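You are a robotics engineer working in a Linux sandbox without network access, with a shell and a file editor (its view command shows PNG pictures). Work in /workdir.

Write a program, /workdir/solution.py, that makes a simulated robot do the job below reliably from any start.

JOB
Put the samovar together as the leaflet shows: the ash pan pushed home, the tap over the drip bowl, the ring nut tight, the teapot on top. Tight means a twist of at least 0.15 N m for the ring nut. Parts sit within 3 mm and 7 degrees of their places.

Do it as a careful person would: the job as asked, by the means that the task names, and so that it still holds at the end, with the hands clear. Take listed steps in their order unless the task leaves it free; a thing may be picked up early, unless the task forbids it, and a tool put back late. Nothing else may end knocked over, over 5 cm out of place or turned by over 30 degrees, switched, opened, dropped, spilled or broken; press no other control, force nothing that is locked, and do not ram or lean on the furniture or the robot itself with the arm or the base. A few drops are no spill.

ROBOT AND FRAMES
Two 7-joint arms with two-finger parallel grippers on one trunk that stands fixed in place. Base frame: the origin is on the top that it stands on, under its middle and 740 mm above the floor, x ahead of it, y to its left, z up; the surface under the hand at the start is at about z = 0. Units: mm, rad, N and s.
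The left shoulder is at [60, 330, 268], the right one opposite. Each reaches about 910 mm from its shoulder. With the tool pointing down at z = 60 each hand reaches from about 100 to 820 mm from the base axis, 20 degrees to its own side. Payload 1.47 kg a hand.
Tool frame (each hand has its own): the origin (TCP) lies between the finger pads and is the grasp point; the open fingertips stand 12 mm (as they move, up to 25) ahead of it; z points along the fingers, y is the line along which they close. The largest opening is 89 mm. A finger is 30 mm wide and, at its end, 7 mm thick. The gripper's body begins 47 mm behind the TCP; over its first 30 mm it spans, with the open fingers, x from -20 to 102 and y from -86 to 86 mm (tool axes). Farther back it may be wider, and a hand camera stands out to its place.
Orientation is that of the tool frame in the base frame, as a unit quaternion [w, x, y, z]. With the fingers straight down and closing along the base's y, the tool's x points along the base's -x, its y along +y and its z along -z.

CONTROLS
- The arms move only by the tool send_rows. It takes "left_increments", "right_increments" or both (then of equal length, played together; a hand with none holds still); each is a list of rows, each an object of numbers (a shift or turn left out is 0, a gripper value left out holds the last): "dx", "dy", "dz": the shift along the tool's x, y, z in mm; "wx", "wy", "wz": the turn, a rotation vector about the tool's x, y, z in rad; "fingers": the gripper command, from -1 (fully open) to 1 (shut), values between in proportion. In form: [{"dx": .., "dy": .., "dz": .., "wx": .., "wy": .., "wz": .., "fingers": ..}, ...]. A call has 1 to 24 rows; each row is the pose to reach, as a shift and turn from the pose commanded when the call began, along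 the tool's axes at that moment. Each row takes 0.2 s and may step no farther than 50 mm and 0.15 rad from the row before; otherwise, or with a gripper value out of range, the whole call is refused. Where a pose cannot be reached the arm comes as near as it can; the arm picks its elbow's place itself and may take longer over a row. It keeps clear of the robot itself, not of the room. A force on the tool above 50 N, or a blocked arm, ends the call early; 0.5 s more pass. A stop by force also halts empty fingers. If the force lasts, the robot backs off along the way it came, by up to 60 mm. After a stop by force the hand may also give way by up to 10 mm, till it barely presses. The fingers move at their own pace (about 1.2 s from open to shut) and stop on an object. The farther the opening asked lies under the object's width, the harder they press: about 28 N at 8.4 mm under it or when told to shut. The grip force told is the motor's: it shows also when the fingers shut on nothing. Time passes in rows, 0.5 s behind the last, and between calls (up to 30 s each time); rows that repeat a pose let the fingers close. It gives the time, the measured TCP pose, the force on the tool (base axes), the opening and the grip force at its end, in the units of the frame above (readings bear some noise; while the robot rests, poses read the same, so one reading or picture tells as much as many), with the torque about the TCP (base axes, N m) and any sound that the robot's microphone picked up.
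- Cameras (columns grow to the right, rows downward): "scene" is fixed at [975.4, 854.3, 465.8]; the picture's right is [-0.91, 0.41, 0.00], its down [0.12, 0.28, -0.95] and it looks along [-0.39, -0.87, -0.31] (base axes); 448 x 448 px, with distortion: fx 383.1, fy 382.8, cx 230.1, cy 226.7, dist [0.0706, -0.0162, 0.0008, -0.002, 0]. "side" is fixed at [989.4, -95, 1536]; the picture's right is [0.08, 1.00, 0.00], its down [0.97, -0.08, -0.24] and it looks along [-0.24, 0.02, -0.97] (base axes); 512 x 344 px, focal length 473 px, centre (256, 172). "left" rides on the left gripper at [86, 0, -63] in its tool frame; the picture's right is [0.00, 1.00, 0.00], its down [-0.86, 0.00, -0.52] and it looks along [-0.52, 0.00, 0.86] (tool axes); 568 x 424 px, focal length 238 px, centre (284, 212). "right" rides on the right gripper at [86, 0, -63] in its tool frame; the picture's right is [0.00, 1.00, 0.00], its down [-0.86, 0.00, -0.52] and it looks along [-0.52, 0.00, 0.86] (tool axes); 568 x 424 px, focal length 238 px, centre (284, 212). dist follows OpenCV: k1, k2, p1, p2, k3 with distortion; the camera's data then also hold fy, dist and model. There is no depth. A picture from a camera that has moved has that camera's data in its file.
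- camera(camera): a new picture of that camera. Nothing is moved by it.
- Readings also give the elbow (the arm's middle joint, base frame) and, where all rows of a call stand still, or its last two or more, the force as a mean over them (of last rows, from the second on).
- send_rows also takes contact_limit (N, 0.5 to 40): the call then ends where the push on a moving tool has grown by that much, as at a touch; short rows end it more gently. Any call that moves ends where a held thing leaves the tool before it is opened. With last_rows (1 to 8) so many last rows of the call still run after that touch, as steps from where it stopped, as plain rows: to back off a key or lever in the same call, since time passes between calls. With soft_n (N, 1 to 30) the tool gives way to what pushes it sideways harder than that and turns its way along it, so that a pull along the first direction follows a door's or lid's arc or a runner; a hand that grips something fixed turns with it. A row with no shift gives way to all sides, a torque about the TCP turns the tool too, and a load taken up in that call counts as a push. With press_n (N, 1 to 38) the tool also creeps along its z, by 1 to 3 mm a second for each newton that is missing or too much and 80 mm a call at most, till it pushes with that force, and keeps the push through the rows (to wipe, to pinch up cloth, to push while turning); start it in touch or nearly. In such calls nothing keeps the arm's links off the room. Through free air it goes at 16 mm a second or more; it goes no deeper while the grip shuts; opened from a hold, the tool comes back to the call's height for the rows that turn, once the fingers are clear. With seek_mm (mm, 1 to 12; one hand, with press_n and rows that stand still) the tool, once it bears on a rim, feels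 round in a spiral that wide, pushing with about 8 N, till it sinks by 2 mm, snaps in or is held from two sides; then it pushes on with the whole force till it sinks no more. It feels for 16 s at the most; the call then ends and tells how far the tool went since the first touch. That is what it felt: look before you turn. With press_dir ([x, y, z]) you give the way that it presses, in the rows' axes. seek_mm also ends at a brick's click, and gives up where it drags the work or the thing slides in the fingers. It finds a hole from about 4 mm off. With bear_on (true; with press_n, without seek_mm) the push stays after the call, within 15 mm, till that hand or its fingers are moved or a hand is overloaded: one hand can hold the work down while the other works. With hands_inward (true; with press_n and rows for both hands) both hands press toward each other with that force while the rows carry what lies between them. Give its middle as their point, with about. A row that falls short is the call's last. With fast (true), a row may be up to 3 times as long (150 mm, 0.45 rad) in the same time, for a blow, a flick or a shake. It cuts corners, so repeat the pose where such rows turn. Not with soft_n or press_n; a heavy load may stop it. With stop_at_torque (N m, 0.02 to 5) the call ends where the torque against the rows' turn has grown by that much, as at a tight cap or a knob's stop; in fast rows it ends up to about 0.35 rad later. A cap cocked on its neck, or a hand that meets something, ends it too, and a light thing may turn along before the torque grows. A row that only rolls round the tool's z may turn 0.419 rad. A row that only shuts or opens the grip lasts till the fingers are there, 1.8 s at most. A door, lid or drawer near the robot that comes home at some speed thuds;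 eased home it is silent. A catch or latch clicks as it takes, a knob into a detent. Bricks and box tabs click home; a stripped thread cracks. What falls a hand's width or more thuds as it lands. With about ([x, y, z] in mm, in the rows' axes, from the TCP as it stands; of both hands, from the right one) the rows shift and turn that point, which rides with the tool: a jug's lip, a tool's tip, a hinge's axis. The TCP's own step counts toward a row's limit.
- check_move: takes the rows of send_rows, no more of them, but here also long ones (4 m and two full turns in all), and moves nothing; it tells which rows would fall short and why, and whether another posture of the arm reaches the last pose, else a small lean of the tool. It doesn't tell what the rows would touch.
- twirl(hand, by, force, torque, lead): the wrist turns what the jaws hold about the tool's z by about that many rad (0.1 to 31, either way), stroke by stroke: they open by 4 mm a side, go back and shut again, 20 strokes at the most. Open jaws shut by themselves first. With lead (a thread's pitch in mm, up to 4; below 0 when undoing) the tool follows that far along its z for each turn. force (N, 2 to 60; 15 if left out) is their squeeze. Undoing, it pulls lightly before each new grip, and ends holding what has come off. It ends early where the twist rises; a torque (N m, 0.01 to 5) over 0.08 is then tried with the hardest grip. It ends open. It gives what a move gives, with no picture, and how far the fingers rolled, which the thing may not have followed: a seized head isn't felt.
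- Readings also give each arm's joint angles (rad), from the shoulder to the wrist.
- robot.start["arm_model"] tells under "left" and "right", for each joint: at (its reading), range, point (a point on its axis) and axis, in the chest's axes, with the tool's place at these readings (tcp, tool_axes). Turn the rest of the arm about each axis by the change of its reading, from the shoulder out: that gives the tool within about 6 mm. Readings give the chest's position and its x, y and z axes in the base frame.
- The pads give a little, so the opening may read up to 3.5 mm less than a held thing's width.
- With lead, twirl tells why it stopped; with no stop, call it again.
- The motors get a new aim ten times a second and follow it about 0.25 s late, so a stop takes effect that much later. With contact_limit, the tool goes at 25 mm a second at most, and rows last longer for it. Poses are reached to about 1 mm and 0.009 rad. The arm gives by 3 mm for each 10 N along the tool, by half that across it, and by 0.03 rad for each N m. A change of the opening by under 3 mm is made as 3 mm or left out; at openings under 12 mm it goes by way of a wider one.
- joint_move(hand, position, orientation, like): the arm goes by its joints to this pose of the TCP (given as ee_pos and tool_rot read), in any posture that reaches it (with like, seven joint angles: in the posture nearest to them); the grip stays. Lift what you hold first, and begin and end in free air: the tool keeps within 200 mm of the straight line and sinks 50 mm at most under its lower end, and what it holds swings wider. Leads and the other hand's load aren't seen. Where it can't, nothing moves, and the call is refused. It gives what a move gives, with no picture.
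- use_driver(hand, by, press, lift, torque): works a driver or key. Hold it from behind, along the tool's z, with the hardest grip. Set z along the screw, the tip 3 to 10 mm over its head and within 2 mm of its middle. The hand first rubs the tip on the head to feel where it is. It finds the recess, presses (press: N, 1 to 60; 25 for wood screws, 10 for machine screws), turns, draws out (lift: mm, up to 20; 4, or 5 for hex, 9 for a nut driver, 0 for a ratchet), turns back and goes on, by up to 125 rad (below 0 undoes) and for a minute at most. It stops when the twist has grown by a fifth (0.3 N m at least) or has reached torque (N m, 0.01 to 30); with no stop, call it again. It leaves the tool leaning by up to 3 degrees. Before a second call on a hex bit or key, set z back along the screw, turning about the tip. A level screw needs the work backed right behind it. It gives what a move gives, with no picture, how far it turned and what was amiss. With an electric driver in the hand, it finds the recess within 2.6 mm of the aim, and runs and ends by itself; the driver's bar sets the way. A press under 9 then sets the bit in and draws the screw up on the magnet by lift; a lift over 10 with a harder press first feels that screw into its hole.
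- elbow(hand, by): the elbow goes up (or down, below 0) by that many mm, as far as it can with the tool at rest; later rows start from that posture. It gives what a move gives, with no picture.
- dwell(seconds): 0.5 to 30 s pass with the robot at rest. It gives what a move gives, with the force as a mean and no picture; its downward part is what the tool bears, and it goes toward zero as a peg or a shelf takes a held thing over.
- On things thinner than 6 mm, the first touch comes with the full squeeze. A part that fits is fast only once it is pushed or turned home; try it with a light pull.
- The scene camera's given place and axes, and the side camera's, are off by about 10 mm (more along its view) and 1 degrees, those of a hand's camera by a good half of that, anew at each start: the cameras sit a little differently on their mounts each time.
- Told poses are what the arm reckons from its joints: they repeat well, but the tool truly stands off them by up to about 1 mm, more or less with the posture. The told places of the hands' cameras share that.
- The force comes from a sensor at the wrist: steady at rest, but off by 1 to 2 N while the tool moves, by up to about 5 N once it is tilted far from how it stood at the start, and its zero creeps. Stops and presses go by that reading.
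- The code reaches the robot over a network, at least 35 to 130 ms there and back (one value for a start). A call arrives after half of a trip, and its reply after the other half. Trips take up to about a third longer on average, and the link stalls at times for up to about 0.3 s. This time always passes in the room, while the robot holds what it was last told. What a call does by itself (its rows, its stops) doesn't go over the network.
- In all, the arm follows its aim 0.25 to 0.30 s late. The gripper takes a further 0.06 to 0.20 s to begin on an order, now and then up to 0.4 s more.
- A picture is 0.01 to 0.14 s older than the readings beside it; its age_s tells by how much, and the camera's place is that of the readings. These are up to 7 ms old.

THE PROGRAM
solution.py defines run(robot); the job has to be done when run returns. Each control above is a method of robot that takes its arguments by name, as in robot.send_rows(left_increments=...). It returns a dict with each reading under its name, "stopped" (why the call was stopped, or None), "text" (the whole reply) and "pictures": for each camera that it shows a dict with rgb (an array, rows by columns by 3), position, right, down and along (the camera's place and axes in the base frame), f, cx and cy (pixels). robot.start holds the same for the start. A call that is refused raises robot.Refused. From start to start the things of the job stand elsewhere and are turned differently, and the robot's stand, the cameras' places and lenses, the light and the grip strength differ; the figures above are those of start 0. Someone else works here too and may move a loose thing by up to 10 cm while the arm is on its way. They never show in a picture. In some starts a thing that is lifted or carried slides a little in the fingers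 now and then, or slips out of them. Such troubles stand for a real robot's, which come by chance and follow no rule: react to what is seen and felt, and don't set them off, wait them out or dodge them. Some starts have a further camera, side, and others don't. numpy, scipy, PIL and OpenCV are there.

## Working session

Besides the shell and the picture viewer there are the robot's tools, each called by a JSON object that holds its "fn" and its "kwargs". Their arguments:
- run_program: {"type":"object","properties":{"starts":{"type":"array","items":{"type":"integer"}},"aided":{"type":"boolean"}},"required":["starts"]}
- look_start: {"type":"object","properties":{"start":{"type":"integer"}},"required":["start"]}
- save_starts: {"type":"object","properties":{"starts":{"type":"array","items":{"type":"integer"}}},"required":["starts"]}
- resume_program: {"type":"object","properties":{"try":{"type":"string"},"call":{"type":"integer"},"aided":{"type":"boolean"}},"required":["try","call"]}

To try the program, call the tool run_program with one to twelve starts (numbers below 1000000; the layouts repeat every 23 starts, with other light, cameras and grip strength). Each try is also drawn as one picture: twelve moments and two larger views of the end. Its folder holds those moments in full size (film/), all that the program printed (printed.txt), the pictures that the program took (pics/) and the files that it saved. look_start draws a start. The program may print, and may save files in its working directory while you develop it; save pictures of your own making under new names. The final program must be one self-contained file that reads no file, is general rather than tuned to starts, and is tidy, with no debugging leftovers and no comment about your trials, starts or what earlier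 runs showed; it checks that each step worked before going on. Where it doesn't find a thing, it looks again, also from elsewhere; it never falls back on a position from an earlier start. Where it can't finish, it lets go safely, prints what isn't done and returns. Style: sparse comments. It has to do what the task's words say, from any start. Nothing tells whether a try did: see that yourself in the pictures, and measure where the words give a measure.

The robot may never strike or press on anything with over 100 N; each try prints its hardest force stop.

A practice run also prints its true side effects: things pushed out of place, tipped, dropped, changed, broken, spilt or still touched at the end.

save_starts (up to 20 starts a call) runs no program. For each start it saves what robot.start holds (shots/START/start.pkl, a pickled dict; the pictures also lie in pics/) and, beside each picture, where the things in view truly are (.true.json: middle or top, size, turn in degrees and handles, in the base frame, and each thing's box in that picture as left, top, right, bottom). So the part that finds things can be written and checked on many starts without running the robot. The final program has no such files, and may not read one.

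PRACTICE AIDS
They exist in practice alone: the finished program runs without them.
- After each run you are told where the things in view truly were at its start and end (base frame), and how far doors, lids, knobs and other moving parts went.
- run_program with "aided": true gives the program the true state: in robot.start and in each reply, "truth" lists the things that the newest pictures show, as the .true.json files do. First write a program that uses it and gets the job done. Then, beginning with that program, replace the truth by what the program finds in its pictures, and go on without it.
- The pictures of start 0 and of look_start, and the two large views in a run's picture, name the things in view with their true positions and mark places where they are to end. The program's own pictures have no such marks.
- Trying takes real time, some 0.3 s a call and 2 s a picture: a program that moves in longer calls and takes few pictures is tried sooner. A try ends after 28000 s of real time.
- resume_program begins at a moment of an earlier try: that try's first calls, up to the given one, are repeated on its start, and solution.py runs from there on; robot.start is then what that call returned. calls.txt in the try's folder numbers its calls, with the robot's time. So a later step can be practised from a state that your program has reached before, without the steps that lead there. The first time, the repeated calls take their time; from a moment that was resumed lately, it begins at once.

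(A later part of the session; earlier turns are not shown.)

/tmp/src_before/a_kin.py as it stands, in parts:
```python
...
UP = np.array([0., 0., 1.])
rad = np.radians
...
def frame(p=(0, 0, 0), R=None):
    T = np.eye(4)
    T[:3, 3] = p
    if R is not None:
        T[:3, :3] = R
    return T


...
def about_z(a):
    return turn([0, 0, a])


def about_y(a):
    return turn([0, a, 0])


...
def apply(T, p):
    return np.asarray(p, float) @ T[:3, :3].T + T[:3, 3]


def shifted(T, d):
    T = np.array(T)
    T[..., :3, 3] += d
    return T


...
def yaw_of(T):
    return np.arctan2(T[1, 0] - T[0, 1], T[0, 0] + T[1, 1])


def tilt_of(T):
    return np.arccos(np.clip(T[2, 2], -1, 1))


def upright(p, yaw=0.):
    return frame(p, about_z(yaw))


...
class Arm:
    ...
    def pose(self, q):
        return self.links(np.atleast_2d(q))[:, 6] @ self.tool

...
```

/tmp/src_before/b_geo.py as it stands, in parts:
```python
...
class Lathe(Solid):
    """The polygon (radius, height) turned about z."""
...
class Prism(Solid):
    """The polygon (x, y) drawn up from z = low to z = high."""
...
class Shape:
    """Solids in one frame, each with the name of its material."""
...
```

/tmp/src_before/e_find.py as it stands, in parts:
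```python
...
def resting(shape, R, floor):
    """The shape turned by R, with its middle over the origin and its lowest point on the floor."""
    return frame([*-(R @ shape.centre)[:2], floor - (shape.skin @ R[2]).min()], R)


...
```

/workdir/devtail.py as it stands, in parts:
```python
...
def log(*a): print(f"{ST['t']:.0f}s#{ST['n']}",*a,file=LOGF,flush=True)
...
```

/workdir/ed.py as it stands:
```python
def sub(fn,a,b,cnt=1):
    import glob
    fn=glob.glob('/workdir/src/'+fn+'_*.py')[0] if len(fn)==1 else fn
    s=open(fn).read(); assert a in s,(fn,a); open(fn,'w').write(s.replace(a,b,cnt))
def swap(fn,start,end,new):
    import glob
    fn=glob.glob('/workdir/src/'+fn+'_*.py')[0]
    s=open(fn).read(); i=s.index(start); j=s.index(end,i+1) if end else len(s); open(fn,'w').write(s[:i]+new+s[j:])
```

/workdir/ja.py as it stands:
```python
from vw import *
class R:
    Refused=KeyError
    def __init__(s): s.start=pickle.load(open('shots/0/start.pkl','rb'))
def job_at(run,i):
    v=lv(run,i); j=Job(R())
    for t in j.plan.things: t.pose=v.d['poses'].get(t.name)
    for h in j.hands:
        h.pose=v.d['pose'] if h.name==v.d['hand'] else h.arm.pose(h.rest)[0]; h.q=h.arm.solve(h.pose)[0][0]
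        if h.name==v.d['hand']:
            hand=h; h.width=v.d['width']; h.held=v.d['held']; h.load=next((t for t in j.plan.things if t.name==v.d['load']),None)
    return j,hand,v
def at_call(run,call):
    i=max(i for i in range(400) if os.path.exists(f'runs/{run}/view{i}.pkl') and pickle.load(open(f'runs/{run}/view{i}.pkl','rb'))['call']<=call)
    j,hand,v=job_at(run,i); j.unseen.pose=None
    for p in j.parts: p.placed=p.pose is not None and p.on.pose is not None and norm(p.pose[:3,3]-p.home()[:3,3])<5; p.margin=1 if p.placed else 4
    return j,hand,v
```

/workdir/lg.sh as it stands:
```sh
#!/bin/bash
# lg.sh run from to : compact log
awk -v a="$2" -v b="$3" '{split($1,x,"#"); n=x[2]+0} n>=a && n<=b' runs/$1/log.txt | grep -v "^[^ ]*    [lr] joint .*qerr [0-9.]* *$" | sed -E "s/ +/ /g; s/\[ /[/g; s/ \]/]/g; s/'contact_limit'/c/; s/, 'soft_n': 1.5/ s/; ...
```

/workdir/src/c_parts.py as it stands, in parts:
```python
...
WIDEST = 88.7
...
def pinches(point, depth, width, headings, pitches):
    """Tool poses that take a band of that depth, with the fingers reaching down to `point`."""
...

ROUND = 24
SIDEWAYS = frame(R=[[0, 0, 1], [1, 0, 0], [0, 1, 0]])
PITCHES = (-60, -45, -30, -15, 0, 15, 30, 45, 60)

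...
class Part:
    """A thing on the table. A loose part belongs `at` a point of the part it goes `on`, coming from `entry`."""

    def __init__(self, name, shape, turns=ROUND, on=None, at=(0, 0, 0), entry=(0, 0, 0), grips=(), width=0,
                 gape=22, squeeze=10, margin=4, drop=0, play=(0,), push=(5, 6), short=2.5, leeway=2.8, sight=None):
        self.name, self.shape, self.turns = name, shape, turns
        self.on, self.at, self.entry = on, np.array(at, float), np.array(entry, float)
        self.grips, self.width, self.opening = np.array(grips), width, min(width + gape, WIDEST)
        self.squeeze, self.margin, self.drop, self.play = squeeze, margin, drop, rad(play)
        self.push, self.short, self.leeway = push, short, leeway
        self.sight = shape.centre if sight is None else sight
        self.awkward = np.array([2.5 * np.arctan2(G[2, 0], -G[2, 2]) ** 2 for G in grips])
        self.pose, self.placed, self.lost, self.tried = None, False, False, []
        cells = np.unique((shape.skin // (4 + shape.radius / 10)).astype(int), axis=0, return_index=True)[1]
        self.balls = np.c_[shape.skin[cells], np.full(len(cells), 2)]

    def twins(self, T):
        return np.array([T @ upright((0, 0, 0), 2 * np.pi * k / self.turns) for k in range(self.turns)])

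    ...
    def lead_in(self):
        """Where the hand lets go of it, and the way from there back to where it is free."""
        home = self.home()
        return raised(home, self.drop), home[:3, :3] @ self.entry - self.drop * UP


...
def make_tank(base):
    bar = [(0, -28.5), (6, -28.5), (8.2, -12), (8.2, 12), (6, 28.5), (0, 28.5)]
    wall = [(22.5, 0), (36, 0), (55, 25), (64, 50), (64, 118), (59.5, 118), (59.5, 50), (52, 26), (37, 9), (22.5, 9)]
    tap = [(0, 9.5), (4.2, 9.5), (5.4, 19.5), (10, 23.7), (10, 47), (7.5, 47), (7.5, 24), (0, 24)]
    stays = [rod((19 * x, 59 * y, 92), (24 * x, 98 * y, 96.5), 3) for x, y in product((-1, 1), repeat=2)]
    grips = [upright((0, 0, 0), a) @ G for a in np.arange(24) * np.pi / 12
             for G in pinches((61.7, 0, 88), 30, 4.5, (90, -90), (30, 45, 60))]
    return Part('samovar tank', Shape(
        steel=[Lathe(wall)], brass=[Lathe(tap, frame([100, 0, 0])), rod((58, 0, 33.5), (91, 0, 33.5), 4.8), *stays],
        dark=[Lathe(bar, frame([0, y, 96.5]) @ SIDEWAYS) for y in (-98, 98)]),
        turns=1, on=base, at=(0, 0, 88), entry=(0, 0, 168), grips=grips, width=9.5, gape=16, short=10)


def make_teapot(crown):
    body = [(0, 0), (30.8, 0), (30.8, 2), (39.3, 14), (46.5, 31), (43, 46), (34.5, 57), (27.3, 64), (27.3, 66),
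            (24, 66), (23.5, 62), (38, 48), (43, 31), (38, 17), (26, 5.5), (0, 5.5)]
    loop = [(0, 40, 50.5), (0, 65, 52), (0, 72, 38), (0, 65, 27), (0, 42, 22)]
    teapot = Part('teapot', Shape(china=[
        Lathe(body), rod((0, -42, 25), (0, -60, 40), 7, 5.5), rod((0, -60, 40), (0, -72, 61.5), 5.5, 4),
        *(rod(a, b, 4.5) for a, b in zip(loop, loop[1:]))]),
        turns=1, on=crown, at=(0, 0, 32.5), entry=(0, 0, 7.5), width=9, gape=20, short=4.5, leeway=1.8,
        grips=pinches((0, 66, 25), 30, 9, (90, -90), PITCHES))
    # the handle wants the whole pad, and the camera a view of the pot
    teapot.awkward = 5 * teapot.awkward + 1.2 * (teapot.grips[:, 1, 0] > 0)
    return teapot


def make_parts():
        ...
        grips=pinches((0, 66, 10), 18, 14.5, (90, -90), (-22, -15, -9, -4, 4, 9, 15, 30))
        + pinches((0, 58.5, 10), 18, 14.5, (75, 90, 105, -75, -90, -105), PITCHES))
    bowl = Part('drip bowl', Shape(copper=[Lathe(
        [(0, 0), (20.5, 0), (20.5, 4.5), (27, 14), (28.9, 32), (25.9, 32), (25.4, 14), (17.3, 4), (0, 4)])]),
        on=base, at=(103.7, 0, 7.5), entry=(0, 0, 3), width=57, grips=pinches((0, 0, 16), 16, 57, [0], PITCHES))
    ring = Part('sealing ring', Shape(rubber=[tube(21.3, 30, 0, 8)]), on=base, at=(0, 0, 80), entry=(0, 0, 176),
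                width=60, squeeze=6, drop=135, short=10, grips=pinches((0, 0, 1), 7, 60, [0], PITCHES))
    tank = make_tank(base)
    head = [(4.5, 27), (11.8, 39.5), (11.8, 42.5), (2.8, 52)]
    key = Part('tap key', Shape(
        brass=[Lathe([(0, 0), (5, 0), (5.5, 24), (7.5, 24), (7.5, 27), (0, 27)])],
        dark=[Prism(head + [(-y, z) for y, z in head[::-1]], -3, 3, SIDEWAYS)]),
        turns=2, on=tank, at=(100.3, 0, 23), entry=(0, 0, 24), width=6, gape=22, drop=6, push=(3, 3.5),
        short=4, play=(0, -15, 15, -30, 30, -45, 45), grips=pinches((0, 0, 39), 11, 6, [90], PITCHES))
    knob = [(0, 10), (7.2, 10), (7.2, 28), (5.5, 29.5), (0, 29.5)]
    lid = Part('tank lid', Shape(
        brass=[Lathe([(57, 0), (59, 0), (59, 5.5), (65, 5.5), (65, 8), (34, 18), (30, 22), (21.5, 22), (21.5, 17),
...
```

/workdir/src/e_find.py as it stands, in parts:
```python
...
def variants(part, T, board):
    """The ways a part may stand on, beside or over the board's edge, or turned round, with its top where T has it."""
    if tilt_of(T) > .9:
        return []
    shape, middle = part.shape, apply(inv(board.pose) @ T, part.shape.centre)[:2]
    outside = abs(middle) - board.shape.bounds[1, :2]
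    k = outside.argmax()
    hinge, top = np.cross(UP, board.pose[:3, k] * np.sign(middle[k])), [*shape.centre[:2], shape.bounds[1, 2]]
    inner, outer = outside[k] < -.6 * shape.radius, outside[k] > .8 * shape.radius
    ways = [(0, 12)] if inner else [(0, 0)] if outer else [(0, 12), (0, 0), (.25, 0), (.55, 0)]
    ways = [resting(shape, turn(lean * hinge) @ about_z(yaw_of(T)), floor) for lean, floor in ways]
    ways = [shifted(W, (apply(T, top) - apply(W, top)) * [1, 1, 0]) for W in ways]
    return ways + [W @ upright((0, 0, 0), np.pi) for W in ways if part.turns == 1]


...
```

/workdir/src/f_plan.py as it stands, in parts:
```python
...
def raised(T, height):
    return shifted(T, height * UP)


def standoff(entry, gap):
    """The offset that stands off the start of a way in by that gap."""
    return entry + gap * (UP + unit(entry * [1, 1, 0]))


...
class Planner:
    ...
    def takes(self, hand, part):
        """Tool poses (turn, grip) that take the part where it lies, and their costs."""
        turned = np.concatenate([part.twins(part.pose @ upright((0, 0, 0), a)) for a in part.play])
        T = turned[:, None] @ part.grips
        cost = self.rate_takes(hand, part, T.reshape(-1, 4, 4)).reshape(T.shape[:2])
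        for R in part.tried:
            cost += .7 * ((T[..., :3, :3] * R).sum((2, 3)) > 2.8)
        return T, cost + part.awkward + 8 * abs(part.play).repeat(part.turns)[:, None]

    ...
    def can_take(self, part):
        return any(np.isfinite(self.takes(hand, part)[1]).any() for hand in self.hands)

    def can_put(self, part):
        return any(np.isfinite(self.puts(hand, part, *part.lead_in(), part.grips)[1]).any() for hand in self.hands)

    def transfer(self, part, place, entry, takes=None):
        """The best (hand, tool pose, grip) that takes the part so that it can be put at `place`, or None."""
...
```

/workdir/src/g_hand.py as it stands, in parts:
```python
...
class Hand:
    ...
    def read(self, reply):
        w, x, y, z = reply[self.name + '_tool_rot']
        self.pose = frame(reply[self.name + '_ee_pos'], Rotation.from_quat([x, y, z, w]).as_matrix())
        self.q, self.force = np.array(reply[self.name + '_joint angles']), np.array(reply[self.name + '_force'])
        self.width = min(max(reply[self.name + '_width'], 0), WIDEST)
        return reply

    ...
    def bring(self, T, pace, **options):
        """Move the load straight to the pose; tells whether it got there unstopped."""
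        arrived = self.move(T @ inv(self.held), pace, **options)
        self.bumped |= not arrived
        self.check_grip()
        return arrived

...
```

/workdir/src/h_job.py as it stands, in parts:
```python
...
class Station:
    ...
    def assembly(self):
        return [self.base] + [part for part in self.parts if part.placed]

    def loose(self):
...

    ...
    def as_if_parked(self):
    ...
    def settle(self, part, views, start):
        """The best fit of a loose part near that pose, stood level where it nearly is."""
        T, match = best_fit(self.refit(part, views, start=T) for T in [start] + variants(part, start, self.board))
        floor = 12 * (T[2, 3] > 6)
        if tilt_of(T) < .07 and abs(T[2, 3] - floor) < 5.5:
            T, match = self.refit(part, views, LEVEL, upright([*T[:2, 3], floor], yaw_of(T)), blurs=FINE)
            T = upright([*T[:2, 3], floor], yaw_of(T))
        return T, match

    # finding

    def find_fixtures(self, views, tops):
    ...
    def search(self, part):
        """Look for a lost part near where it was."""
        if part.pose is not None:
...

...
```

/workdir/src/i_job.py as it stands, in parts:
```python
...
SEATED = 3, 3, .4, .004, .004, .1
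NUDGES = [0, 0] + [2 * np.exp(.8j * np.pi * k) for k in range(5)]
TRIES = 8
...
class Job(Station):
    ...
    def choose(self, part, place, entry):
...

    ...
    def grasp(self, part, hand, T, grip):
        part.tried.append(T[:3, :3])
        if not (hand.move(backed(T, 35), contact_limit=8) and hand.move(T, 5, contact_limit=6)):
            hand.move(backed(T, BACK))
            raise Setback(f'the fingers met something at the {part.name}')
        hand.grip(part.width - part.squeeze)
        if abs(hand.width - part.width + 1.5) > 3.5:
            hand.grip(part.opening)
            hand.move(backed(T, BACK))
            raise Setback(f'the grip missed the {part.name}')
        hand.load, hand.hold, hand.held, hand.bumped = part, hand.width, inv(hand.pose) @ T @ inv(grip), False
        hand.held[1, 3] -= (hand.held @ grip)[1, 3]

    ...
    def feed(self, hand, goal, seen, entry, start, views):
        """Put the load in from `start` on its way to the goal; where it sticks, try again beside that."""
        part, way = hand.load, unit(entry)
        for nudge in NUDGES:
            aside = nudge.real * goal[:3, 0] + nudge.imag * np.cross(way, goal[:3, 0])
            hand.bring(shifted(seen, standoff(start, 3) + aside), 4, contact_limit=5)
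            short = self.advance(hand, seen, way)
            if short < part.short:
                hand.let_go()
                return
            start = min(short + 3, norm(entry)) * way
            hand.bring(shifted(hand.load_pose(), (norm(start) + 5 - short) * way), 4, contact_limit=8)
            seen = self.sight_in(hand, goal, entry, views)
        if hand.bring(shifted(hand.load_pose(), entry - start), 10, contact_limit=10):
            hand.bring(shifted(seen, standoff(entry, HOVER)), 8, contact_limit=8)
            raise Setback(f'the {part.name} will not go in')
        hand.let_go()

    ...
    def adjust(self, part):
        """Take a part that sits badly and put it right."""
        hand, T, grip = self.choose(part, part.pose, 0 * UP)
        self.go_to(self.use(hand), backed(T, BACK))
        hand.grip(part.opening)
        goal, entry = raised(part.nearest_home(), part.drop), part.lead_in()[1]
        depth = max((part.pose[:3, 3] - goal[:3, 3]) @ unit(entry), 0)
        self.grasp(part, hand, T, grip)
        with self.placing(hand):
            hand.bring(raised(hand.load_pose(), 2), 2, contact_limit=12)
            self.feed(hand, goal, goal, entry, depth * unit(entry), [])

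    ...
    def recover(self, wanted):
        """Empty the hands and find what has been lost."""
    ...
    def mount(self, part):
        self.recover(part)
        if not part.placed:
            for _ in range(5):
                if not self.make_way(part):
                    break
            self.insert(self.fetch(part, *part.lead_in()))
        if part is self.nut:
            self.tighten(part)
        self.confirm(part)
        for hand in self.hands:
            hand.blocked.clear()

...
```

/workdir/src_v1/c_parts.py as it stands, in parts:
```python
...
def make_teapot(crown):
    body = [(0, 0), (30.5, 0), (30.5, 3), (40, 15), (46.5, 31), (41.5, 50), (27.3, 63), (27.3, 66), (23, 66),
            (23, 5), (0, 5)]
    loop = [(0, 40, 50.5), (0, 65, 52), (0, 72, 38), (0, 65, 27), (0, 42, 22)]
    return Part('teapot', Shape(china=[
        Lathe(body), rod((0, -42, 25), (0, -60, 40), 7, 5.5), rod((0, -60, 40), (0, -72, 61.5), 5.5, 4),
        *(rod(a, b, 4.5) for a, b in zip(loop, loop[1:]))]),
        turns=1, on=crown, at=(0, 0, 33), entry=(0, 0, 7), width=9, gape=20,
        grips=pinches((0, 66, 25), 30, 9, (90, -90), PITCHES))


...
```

```bash
cd /workdir; cat > fs.py <<'E'
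import glob,re,sys
for f in sorted(glob.glob(f'runs/{sys.argv[1]}*/log.txt')):
    L=open(f).read().split('\n'); out=[]; cur=None
    for l in L:
        w=l.split()
        if len(w)>2 and w[1]=='mount':
            n=' '.join(w[2:4]).replace(' (real',''); n='cap' if n=='teapot lid' else n.split()[-1][:4]
            if not out or out[-1][0]!=n: out.append([n,''])
            else: out[-1][1]+='!'
        elif out:
            if 'soft_n' in l and re.search(r"'contact_limit': (2.5|3|5),",l): out[-1][1]+='s' if 'stopped' in l else 'g'
            elif 'soft_n' in l: out[-1][1]+=''
            elif len(w)>1 and w[1] in('adjust','set_aside','put_away','survey','search'): out[-1][1]+={'adjust':'A','set_aside':'M','put_away':'P','survey':'V','search':'?'}[w[1]]
            elif ' twirl ' in l: out[-1][1]+='t'
    n=int(f.split('start')[1].split('/')[0])
    print(n,n%23,*[f'{a}:{b}' for a,b in out],'|',L[-2].split()[0],(re.findall(r'real (\d+) cpu (\d+)',open(f).read()) or [''])[-1])
    if 'END None' not in L[-2]: print('    ',re.sub(r"the |'|samovar ",'',L[-2].split('END')[-1])[:int(sys.argv[2]) if len(sys.argv)>2 else 260])
E
python3 fs.py 015 100; grep -h "soft_n" runs/015_start3022/log.txt | sed -E 's/ +/ /g; s/send_//; s/contact_limit/c/; s/, .soft_n.: 1.5//; s/stopped in row ([0-9]+).*/STOP\1/' | cut -c1-130
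```

```text
3013 0 pan:g bowl:s ring:g tank:gssssg key:g lid:g nut:!?gtt crow:!?g teap:g infu:g cap:g | 841s#452 ('3334', '160')
      [260:ring nut slipped out, 324:crown slipped out]
3017 4 pan:ssssg bowl:s ring:g tank:!?!sg key:!?V!?V!?V!?V!?V!?V!?V | 1021s#515 ('3111', '424')
      [165:tank slipped out, 178:tank has moved, 230:tap key slipped out, 246:tap key is not in its place
3022 9 pan:g bowl:g ring:g tank:g key:g lid:g nut:gtt crow:g teap:g infu:g cap:g | 722s#387 ('2906', '140')
111s#58 r  [-11.8 -0. 2.1] {'c': 2.5} at [549. -47.6 58.9] F [-0.2 0.3 -1.5] w 15.6 25.8 
114s#59 r  [-57.8 -0.1 13.1] {'c': 6} at [ 549. -103. 56.6] F [ 0.1 5.8 -0.3] w 15.6 25.9 
168s#91 r  [1.7 0. 7.8] {'c': 5} at [ 657.2 -175.6 60.9] F [1.2 1.1 1.8] w 57.6 24.1 
212s#119 r  [-5.8 0.1 10.5] {'c': 5} at [ 550.9 -174.8 285.6] F [ 0. 0. -0.4] w 59.1 16.1 
214s#120 r  [-15.7 0.2 28.1] {'c': 6} at [ 551.2 -174.9 253.4] F [-0.1 0.2 -0.4] w 59.1 16.1 
272s#151 r  [-8.4 0.5 8.5] {'c': 5} at [ 489.4 -163.3 378.4] F [ 0.2 -1. -5.8] w 8.1 27.8 
280s#152 r  [-114.5 7.1 116.2] {'c': 6} at [ 489.7 -163.7 216.5] F [-0.9 -1. -2.5] w 8.1 27.7 
321s#182 r  [ 2.7 0. 11.7] {'c': 3} at [ 650. -174.2 204.3] F [-0.2 0.5 -0.9] w 6.0 26.7 
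322s#183 r  [2. 0. 8.4] {'c': 3.5} at [ 650.1 -174.2 195.9] F [-0.3 0.5 -0.5] w 6.0 27.5 
367s#213 r  [-2.8 0.1 11.7] {'c': 5} at [ 548.7 -124.5 300.7] F [-0.1 0.4 -2.4] w 14.7 27.9 
369s#214 r  [-10.4 0.5 42.5] {'c': 6} at [ 549. -123.2 259.5] F [0.1 0.8 1.9] w 14.7 27.7 
414s#242 r  [ 0.1 -0.1 12. ] {'c': 5} at [ 548.4 -175.3 285.3] F [-0.3 0.4 -1.8] w 56.1 26.7 
416s#243 r  [ 0.3 -0.2 28.1] {'c': 6} at [ 549.2 -175.5 266.5] F [ 0.4 0.2 -0.2] w 56.1 26.8 STOP4
556s#285 r  [-0.1 0. 12. ] {'c': 5} at [ 548.8 -175.3 299.9] F [ 0. 0.4 -1.8] w 73.5 21.6 
558s#286 r  [-0.1 0. 9.4] {'c': 6} at [ 549. -175.4 293. ] F [0. 0.9 1.8] w 73.5 21.6 
613s#316 r  [-0.1 -0.1 12. ] {'c': 5} at [ 550.2 -108.7 333.4] F [0. 0.4 0.2] w 8.7 27.7 
614s#317 r  [-0. -0. 3.] {'c': 6} at [ 550.2 -108.3 333.2] F [-0.6 0.8 3.8] w 8.7 27.8 
662s#347 r  [-6. 0.1 10.4] {'c': 5} at [ 548.6 -175.3 405.5] F [ 0.1 0.6 -1. ] w 52.5 24.3 
664s#348 r  [-14.9 0.2 25.5] {'c': 6} at [ 548.2 -175.6 378.2] F [0.1 0.7 1.8] w 52.5 24.1 
710s#378 r  [-2.6 0. 11.7] {'c': 5} at [ 547.7 -174.5 408.1] F [-0.4 0.8 2.8] w 13.5 25.4 
711s#379 r  [-1. 0. 4.4] {'c': 6} at [ 547.7 -174.4 407.6] F [-2.1 0.3 8. ] w 13.5 25.9 
```

```bash
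cd /workdir; n=$(grep -m1 " insert " runs/015_start3017/log.txt | sed -E 's/.*#([0-9]+).*/\1/'); ./lg.sh 015_start3017 $((n-1)) $((n+27)) 140; echo; n=$(grep " insert " runs/015_start3013/log.txt | sed -n 4p | sed -E 's/.*#([0-9]+).*/\1/'); ./lg.sh 015_start3013 $((n-1)) $((n+31)) 140
```

```text
102s#50 l [-3.3 -0.1 -44.9] at [536.7 89. 108.3] F [-0.1 0.3 -1.] w 15.6 23.7 
102s#51 held ash pan 19 [535.3 156.6 72.7] err [0.7 1. 0.8] tilt 0.5/0 yaw -0.9 
102s#51 insert left 
109s#54 l [-0.7 0.4 -0.1] {c: 8} at [500.2 82.8 77.7] F [-0.1 0.5 -1.] w 15.6 23.9 
109s#55 held ash pan 20 [501.1 17.4 39.1] err [-0.2 0.1 1.] tilt 3.3/3 yaw -0.8 
109s#55 sight m=0.47 [0.2 -0.5 0.] yaw -0.0 err [0.5 -0.1 0.] tilt 0.0/0 yaw 0.2
112s#56 l [-12.4 0.2 16.5] {c: 8} at [501.2 68.9 61.8] F [0.1 0.4 -0.9] w 15.6 23.9 
112s#57 held ash pan 21 [501.8 1.6 27.2] err [-0.4 0.2 1.3] tilt 0.3/1 yaw -1.2 
112s#57 sight m=0.49 [0.5 -1.4 0.1] yaw 0.1 err [0.9 -0.8 0.1] tilt 0.0/0 yaw 0.4
112s#57 feed left 
114s#58 l [-5.1 -0.1 5.6] {c: 5} at [501.2 63.4 56.9] F [0. 0.5 -0.9] w 15.6 24.0 
115s#59 l [-11.9 0. 1.7] {c: 2.5 s} at [501. 61. 56.8] F [-0.1 0.9 -0.7] w 15.6 24.2 STOP5 Fnged by as much as was a 
116s#60 l [4.7 0. -0.7] {c: 8} at [500.8 65.9 57.1] F [0.1 0.5 -0.7] w 15.6 24.2 
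116s#61 held ash pan 22 [501. -1.3 22.8] err [-1.1 0.4 0.8] tilt 0.2/1 yaw -1.5 
116s#61 sight m=0.49 [0.4 -1.8 0.2] yaw 0.2 err [1. -1.2 0.2] tilt 0.0/0 yaw 0.5
118s#62 l [-3.4 0.2 0.8] {c: 5} at [501.1 62. 56.9] F [-0.1 0.3 -0.9] w 15.6 24.1 
119s#63 l [-11.9 -0. 1.7] {c: 2.5 s} at [501. 61.1 56.] F [0.1 1.1 -0.8] w 15.6 23.4 STOP3 Fnged by as much as was a 
120s#64 l [3.9 0. -0.6] {c: 8} at [500.8 64.8 56.4] F [0.2 0.3 -0.9] w 15.6 23.9 
120s#65 held ash pan 23 [501.3 -2.2 21.9] err [-0.8 0.4 0.9] tilt 0.0/1 yaw -1.6 
120s#65 sight m=0.48 [0.3 -1.7 0.2] yaw 0.2 err [0.8 -1.1 0.2] tilt 0.0/0 yaw 0.5
122s#66 l [-2.5 1.7 -0.2] {c: 5} at [502.6 62.3 56.7] F [0.1 0.4 -1.] w 15.6 24.3 
124s#67 l [-11.9 -0.1 1.7] {c: 2.5 s} at [503.1 60.8 55.8] F [0.1 1. -0.9] w 15.6 24.0 STOP4 Fnged by as much as was a 
125s#68 l [4.1 0. -0.6] {c: 8} at [502.8 64.9 56.5] F [0. 0.4 -0.9] w 15.6 23.5 
125s#69 held ash pan 24 [503.3 -2.1 21.9] err [-0.8 0.6 0.9] tilt 0.2/1 yaw -1.7 
125s#69 sight m=0.48 [0.2 -1.6 0.2] yaw 0.2 err [0.8 -1. 0.2] tilt 0.0/0 yaw 0.5
127s#70 l [-2.3 -3.8 1.] {c: 5} at [499. 62.4 56.1] F [0.1 0.5 -0.9] w 15.6 23.8 
129s#71 l [-11.9 -0.1 1.7] {c: 2.5 s} at [498.7 53.3 55.2] F [-0.1 0.1 -0.5] w 15.6 23.9 STOP9 Fnged by as much as was a 
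131s#72 l [7.9 0. -1.2] {c: 8} at [499. 61.5 55.8] F [-0.2 0.3 -0.9] w 15.6 23.9 
131s#73 held ash pan 25 [499.4 -5.4 21.1] err [-0.7 1.3 0.1] tilt 0.3/1 yaw -1.3 
131s#73 sight m=0.53 [0.2 -1.7 0.2] yaw 0.3 err [1. -1. 0.2] tilt 0.0/0 yaw 0.6
133s#74 l [-3.3 2.5 -2.9] {c: 5} at [501.2 58.1 58.7] F [-1.2 0.1 -0.8] w 15.6 24.1 
136s#75 l [-11.9 -0. 1.7] {c: 2.5 s} at [501.7 46.8 58.8] F [0. 0.5 -1.] w 15.6 24.0 
139s#76 l [-54.6 -0.1 11.4] {c: 6 s} at [501.8 -4.5 55.5] F [-0.5 1.5 0.2] w 15.6 23.8 STOP7 Fnged by as much as was a 
140s#77 l [0 0 0] at [501.7 -4.4 55.4] F [-0.2 0.5 0.] w 24.8 0.1 
142s#78 l [0. -0. -25.] at [502. -0.8 80.7] F [-0.2 0.3 0.] w 24.8 0.1 

255s#143 r [31.9 0.1 -31.8] at [550.8 -280.8 189.2] F [-0.3 -0.9 -6.9] w 7.9 28.2 
255s#144 held tank 43 [487.1 -292.8 74.7] err [-1.3 0.3 -0.4] tilt 2.5/2 yaw 0.0 
255s#144 insert right 
262s#147 r [0.2 -0.6 0.3] {c: 8} at [607.5 -65. 406.8] F [-0.2 -0.9 -6.7] w 7.9 28.3 
262s#148 held tank 44 [547. -74. 290.2] err [0. -0.1 -1.2] tilt 1.1/1 yaw -0.9 
262s#148 sight m=0.45 [-0. -0. 0.] yaw 0.0 err [-0.6 -0.6 0.] tilt 0.0/0 yaw 0.1
266s#149 r [-10.4 0.1 8.3] {c: 8} at [609.2 -66.8 394.3] F [-0.5 -0.9 -6.7] w 7.9 27.9 
266s#150 held tank 45 [550.9 -76.8 276.5] err [-0.3 -0.7 -1.4] tilt 0.2/1 yaw -0.9 
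266s#150 sight m=0.45 [-0.1 -0.1 -0.] yaw 0.0 err [-0.8 -0.7 -0.] tilt 0.0/0 yaw 0.1
266s#150 feed right 
270s#151 r [-3.3 -0.6 4.7] {c: 5} at [608.1 -65.9 387.9] F [-0.3 -0.8 -6.9] w 7.9 28.1 
272s#152 r [-8.4 -0.7 8.5] {c: 5 s} at [608.6 -65.8 375.9] F [-1.2 -1.1 -7.1] w 7.9 27.9 
276s#153 r [-113.1 -10. 114.9] {c: 6 s} at [609. -65.1 324.8] F [-2. -1.9 -5.9] w 7.9 27.6 STOP7 Fnged by as much as was a 
277s#154 r [5.6 0.4 -5.7] {c: 8} at [609.3 -65.2 332.] F [-1.5 -1.7 -6.7] w 7.9 28.1 
277s#155 held tank 46 [549.2 -75.2 215.] err [-1. -1. -1.3] tilt 0.8/0 yaw -0.7 
277s#155 sight m=0.54 [-0.1 0.3 0.1] yaw 0.0 err [-0.8 -0.3 0.1] tilt 0.0/0 yaw 0.1
280s#156 r [-0.5 -0.9 -0.] {c: 5} at [608.5 -66.1 331.3] F [-1.6 -1.1 -6.5] w 7.9 27.9 
283s#157 r [-8.4 -0.8 8.6] {c: 5 s} at [608.9 -65.5 323.] F [-1.9 -1. -6.8] w 7.9 27.9 STOP9 Fnged by as much as was a 
284s#158 r [5.6 0.5 -5.7] {c: 8} at [609. -66.1 332.6] F [-1.5 -1.7 -6.9] w 7.9 27.9 
284s#159 held tank 47 [549.4 -75.7 215.4] err [-1.2 -0.6 -0.8] tilt 0.5/0 yaw -0.6 
284s#159 sight m=0.66 [-0.3 0.5 0.2] yaw 0.0 err [-1. -0.1 0.2] tilt 0.0/0 yaw 0.1
288s#160 r [-2.2 1.4 2.1] {c: 5} at [610. -65.6 329.3] F [-3.5 -2.3 -6.7] w 7.9 28.0 
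290s#161 r [-8.4 -0.8 8.6] {c: 5 s} at [610.9 -65.6 323.5] F [-1. -1. -3.2] w 7.9 27.9 STOP8 Fnged by as much as was a 
292s#162 r [5.6 0.4 -5.7] {c: 8} at [610. -65.9 331.] F [-2.2 -1.8 -7.5] w 7.9 28.0 
292s#163 held tank 48 [549.9 -75.7 214.6] err [-0.2 -0.5 0.2] tilt 0.9/1 yaw 0.0 
292s#163 sight m=0.67 [-0.3 0.7 0.2] yaw 0.0 err [-0.9 0. 0.2] tilt 0.0/0 yaw 0.1
295s#164 r [1.5 -3. 1.6] {c: 5} at [607.3 -65.3 331.5] F [-1.1 -2.4 -6.7] w 7.9 27.8 
297s#165 r [-8.3 -0.8 8.6] {c: 5 s} at [607.4 -64.7 323.5] F [-0.6 -1.3 -6.5] w 7.9 27.6 STOP8 Fnged by as much as was a 
299s#166 r [5.5 0.5 -5.8] {c: 8} at [607.9 -64.8 333.6] F [-1.1 -1.9 -6.7] w 7.9 27.4 
299s#167 held tank 49 [549.4 -75.4 216.] err [-0.5 -0.7 -0.] tilt 0.5/1 yaw -0.7 
299s#167 sight m=0.68 [-0.1 0.7 0.2] yaw 0.0 err [-0.8 0.1 0.2] tilt 0.0/0 yaw 0.1
303s#168 r [-4.4 0.3 0.3] {c: 5} at [608.5 -67.2 329.8] F [-2.5 -0.9 -7.1] w 7.9 27.8 
305s#169 r [-8.4 -0.8 8.6] {c: 5 s} at [609.2 -67.6 322.9] F [-1.5 -1.3 -6.9] w 7.9 27.8 STOP8 Fnged by as much as was a 
306s#170 r [5.6 0.5 -5.7] {c: 8} at [609. -67.6 333.1] F [-1.7 -1.7 -7.1] w 7.9 27.8 
306s#171 held tank 50 [549.9 -76.2 216.2] err [-0.6 -0.6 -0.] tilt 0.7/1 yaw 0.0 
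306s#171 sight m=0.65 [-0.1 0.5 0.2] yaw 0.0 err [-0.8 -0.1 0.2] tilt 0.0/0 yaw 0.1
310s#172 r [0.2 0.3 5.2] {c: 5} at [608.8 -65.2 328.9] F [-2.3 -3.3 -6.6] w 7.9 27.9 
313s#173 r [-8.3 -0.8 8.6] {c: 5 s} at [608.5 -65. 317.8] F [-2.3 -2.5 -6.] w 7.9 28.3 
318s#174 r [-72.2 -7. 74.4] {c: 6 s} at [609.2 -64.1 217.] F [-3.4 -3.2 -1.8] w 7.9 28.3 
320s#175 r [0 0 0] at [609.1 -64. 216.9] F [-0.6 -0.9 -0.8] w 19.6 0.2 
```

```bash
cd /workdir; export OMP_NUM_THREADS=1 OPENBLAS_NUM_THREADS=1; cat > e1.py <<'E'
from ed import *
swap('c',"    def __init__(self, name, shape, turns","    def twins(",'''    def __init__(self, name, shape, turns=ROUND, on=None, at=(0, 0, 0), entry=(0, 0, 0), grips=(), width=0, lying=None,
                 gape=22, squeeze=10, margin=4, drop=0, play=(0,), push=(5, 6), short=2.5, leeway=2.8, sight=None):
        self.name, self.shape, self.turns = name, shape, turns
        self.on, self.at, self.entry = on, np.array(at, float), np.array(entry, float)
        self.holds = (width, grips), lying or (width, grips)
        self.gape, self.squeeze, self.margin, self.drop, self.play = gape, squeeze, margin, drop, rad(play)
        self.push, self.short, self.leeway = push, short, leeway
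        self.sight = shape.centre if sight is None else sight
        self.pose, self.placed, self.lost, self.tried = None, False, False, []
        cells = np.unique((shape.skin // (4 + shape.radius / 10)).astype(int), axis=0, return_index=True)[1]
        self.balls = np.c_[shape.skin[cells], np.full(len(cells), 2)]
        self.suit_grips()

    def suit_grips(self):
        """Choose between the grips for it standing and for it lying."""
        self.width, grips = self.holds[self.pose is not None and bool(tilt_of(self.pose) > FALLEN)]
        self.grips, self.opening = np.reshape(grips, (-1, 4, 4)), min(self.width + self.gape, WIDEST)

    def awkwardness(self):
        cost = 2.5 * np.arctan2(self.grips[:, 2, 0], -self.grips[:, 2, 2]) ** 2
        # a loop handle wants the whole pad, and the camera a view of the pot
        return 5 * cost + 1.2 * (self.grips[:, 1, 0] > 0) if self.name == 'teapot' else cost

''')
sub('c',"ROUND = 24\n","ROUND = 24\nFALLEN = .9\n")
sub('c',"    teapot = Part('teapot', Shape(china=[","    return Part('teapot', Shape(china=[")
sub('c',"    # the handle wants the whole pad, and the camera a view of the pot\n    teapot.awkward = 5 * teapot.awkward + 1.2 * (teapot.grips[:, 1, 0] > 0)\n    return teapot\n","")
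sub('f',"part.awkward +","part.awkwardness() +")
sub('e',"tilt_of(T) > .9","tilt_of(T) > FALLEN")
swap('c',"    head = [(4.5, 27)","    knob = ","    key = make_key(tank)\n")
sub('c',"def make_teapot(crown):",'''def make_key(tank):
    head = [(4.5, 27), (11.8, 39.5), (11.8, 42.5), (2.8, 52)]
    edgewise = [frame(R=about_y(-np.pi / 2)) @ G for heading, pitch in product((0, 180), (0, 15, 30, 45))
                for G in pinches((41, 0, low), 7, 23.6, [heading], [pitch if heading else -pitch])
                for low in [-3.5]]
    return Part('tap key', Shape(
        brass=[Lathe([(0, 0), (5, 0), (5.5, 24), (7.5, 24), (7.5, 27), (0, 27)])],
        dark=[Prism(head + [(-y, z) for y, z in head[::-1]], -3, 3, SIDEWAYS)]),
        turns=2, on=tank, at=(100.3, 0, 23), entry=(0, 0, 24), drop=6, push=(3, 3.5), short=4,
        play=(0, -15, 15, -30, 30, -45, 45), width=6, grips=pinches((0, 0, 39), 11, 6, [90], PITCHES),
        lying=(23.6, edgewise))


def make_teapot(crown):''')
swap('c',"    edgewise = [frame(R=about_y(-np.pi / 2))","    return Part('tap key'",'''    edgewise = [frame(R=about_y(-np.pi / 2)) @ G for heading, sign, low in product((0, 180), (1, -1), (-3.5, -1.5))
                for G in pinches((41, 0, low), 7, 23.6, [heading], sign * np.arange(0, 46, 15))]
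''')
swap('c',"    edgewise = [frame(R=about_y(-np.pi / 2))","    return Part('tap key'",'''    edgewise = [frame(R=about_y(-np.pi / 2)) @ G for low in (-4, -2)
                for G in pinches((41, 0, low), 7, 23.6, (0, 180), PITCHES[1:-1])]
''')
sub('c',"grips=grips, width=9.5, gape=16, short=10)","grips=grips, width=9.5, gape=16, push=(9, 12), short=10)")
sub('h',"            T = upright([*T[:2, 3], floor], yaw_of(T))\n","""            T = upright([*T[:2, 3], floor], yaw_of(T))
        elif tilt_of(T) > FALLEN:
            low = apply(T, part.shape.skin)[:, 2].min()
            T = raised(T, np.clip(12 * (low > 6) - low, -3, 3))
""")
sub('i',"        self.recover(part)\n","        self.recover(part)\n        for other in self.loose():\n            other.suit_grips()\n")
sub('i',"        hand, T, grip = self.choose(part, part.pose, 0 * UP)\n","        part.suit_grips()\n        hand, T, grip = self.choose(part, part.pose, 0 * UP)\n")
swap('i',"NUDGES =","TRIES =","# offsets across a way in: (to the side, up or ahead)\nLEVEL_NUDGES = [(x, 0) for x in (0, 1.7, -1.7, 3.2, -3.2, .8, -.8)]\nNUDGES = [(0, 0), (1.8, 0), (-1.2, 1.5), (-1, -1.7), (0, 0), (1.2, 2.5), (-3, 0), (1.5, -2.5)]\n")
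sub('i',"        for nudge in NUDGES:\n            aside = nudge.real * goal[:3, 0] + nudge.imag * np.cross(way, goal[:3, 0])\n            hand.bring(shifted(seen, standoff(start, 3) + aside), 4,","        for nudge in NUDGES if way[2] else LEVEL_NUDGES:\n            hand.bring(shifted(seen, standoff(start, 3) + goal[:3, :2] @ nudge), 4,")
sub('i',"# offsets across a way in: (to the side, up or ahead)\n","")
E
python3 e1.py; cat > t.py <<'E'
from ja import *
j,h,v=at_call('015_start3022',175)
key=j.parts[4]; print(key.pose[:3,3],[p.name for p in j.assembly()])
rng=np.random.default_rng(0)
for k in range(12):
    Rr=about_z(rng.uniform(0,6.3))@about_y(np.pi/2+rng.uniform(-.05,.2))@about_z(rng.choice([0,0,.3,-.3]))
    key.pose=shifted(resting(key.shape,Rr,12),[720+rng.uniform(-60,10),-394+rng.uniform(-60,60),0]); key.suit_grips(); t0=time.time()
    with j.as_if_parked():
        c=j.plan.transfer(key,*key.lead_in())
        print(key.pose[:3,2].round(1),key.pose[2,1].round(1),j.plan.can_take(key),j.plan.can_put(key),c and (c[0].name,c[1][:3,2].round(1),c[2][:3,2].round(1),c[2][:3,0].round(1)),round(time.time()-t0,1))
E
python3 t.py
```

```text
[ 719.5 -393.    12. ] ['samovar base', 'ash pan', 'drip bowl', 'sealing ring', 'samovar tank']
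[-0.6 -0.8 -0. ] 0.0 True False None 0.5
[ 0.9 -0.5 -0.1] 0.0 True False None 0.5
[ 0.9 -0.4 -0.2] 0.3 True False None 0.5
[-0.1 -1.   0. ] 0.0 False False None 0.4
[-0.3  0.9 -0.1] 0.0 True False None 0.6
[-0.6 -0.8 -0.1] 0.0 True False None 0.5
[ 1.  -0.1 -0.1] -0.3 True False None 0.5
[ 0.7  0.7 -0.1] 0.3 False False None 0.4
[-1.   0.1 -0.2] 0.0 False False None 0.5
[-0.4  0.9 -0.1] -0.3 True False None 0.5
[ 0.8 -0.6 -0. ] 0.3 True False None 0.5
[ 0.2 -1.  -0. ] 0.3 True False None 0.5
```

```bash
cd /workdir; ls; wc -l src/*; cat mk.sh; cat ed.py; cat t.py
```

```text
__pycache__
ba2.py
ba_mounts.pkl
ba_test.py
bm.pkl
bm.py
bm0.py
cal.py
d4
d5
dev.py
devtail.py
dimfit.py
e1.py
e2.py
ed.py
fing.pkl
fing_fit.py
fs.py
idx.pkl
idx.py
ja.py
kin_test.py
lg.sh
lib0.py
meas.py
mk.sh
mont.py
o1.txt
o2.txt
offl.py
pics
plan_test.py
runs
shapes0.py
shots
show2.py
sl.py
sm.py
solution.py
src
src_v1
start0
t.py
t1.py
t2.py
t3.py
truth_all.txt
ts.py
v
vw.py
zoom.py
  162 src/a_kin.py
  192 src/b_geo.py
  219 src/c_parts.py
  135 src/d_see.py
  185 src/e_find.py
  247 src/f_plan.py
  185 src/g_hand.py
  222 src/h_job.py
  378 src/i_job.py
 1925 total
#!/bin/bash
cd /workdir; cat src/[a-z]_*.py "$@" > solution.py; python3 -m py_compile solution.py
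def sub(fn,a,b,cnt=1):
    import glob
    fn=glob.glob('/workdir/src/'+fn+'_*.py')[0] if len(fn)==1 else fn
    s=open(fn).read(); assert a in s,(fn,a); open(fn,'w').write(s.replace(a,b,cnt))
def swap(fn,start,end,new):
    import glob
    fn=glob.glob('/workdir/src/'+fn+'_*.py')[0]
    s=open(fn).read(); i=s.index(start); j=s.index(end,i+1) if end else len(s); open(fn,'w').write(s[:i]+new+s[j:])
from ja import *
j,h,v=at_call('015_start3022',175)
key=j.parts[4]; print(key.pose[:3,3],[p.name for p in j.assembly()])
rng=np.random.default_rng(0)
for k in range(12):
    Rr=about_z(rng.uniform(0,6.3))@about_y(np.pi/2+rng.uniform(-.05,.2))@about_z(rng.choice([0,0,.3,-.3]))
    key.pose=shifted(resting(key.shape,Rr,12),[720+rng.uniform(-60,10),-394+rng.uniform(-60,60),0]); key.suit_grips(); t0=time.time()
    with j.as_if_parked():
        c=j.plan.transfer(key,*key.lead_in())
        print(key.pose[:3,2].round(1),key.pose[2,1].round(1),j.plan.can_take(key),j.plan.can_put(key),c and (c[0].name,c[1][:3,2].round(1),c[2][:3,2].round(1),c[2][:3,0].round(1)),round(time.time()-t0,1))
```

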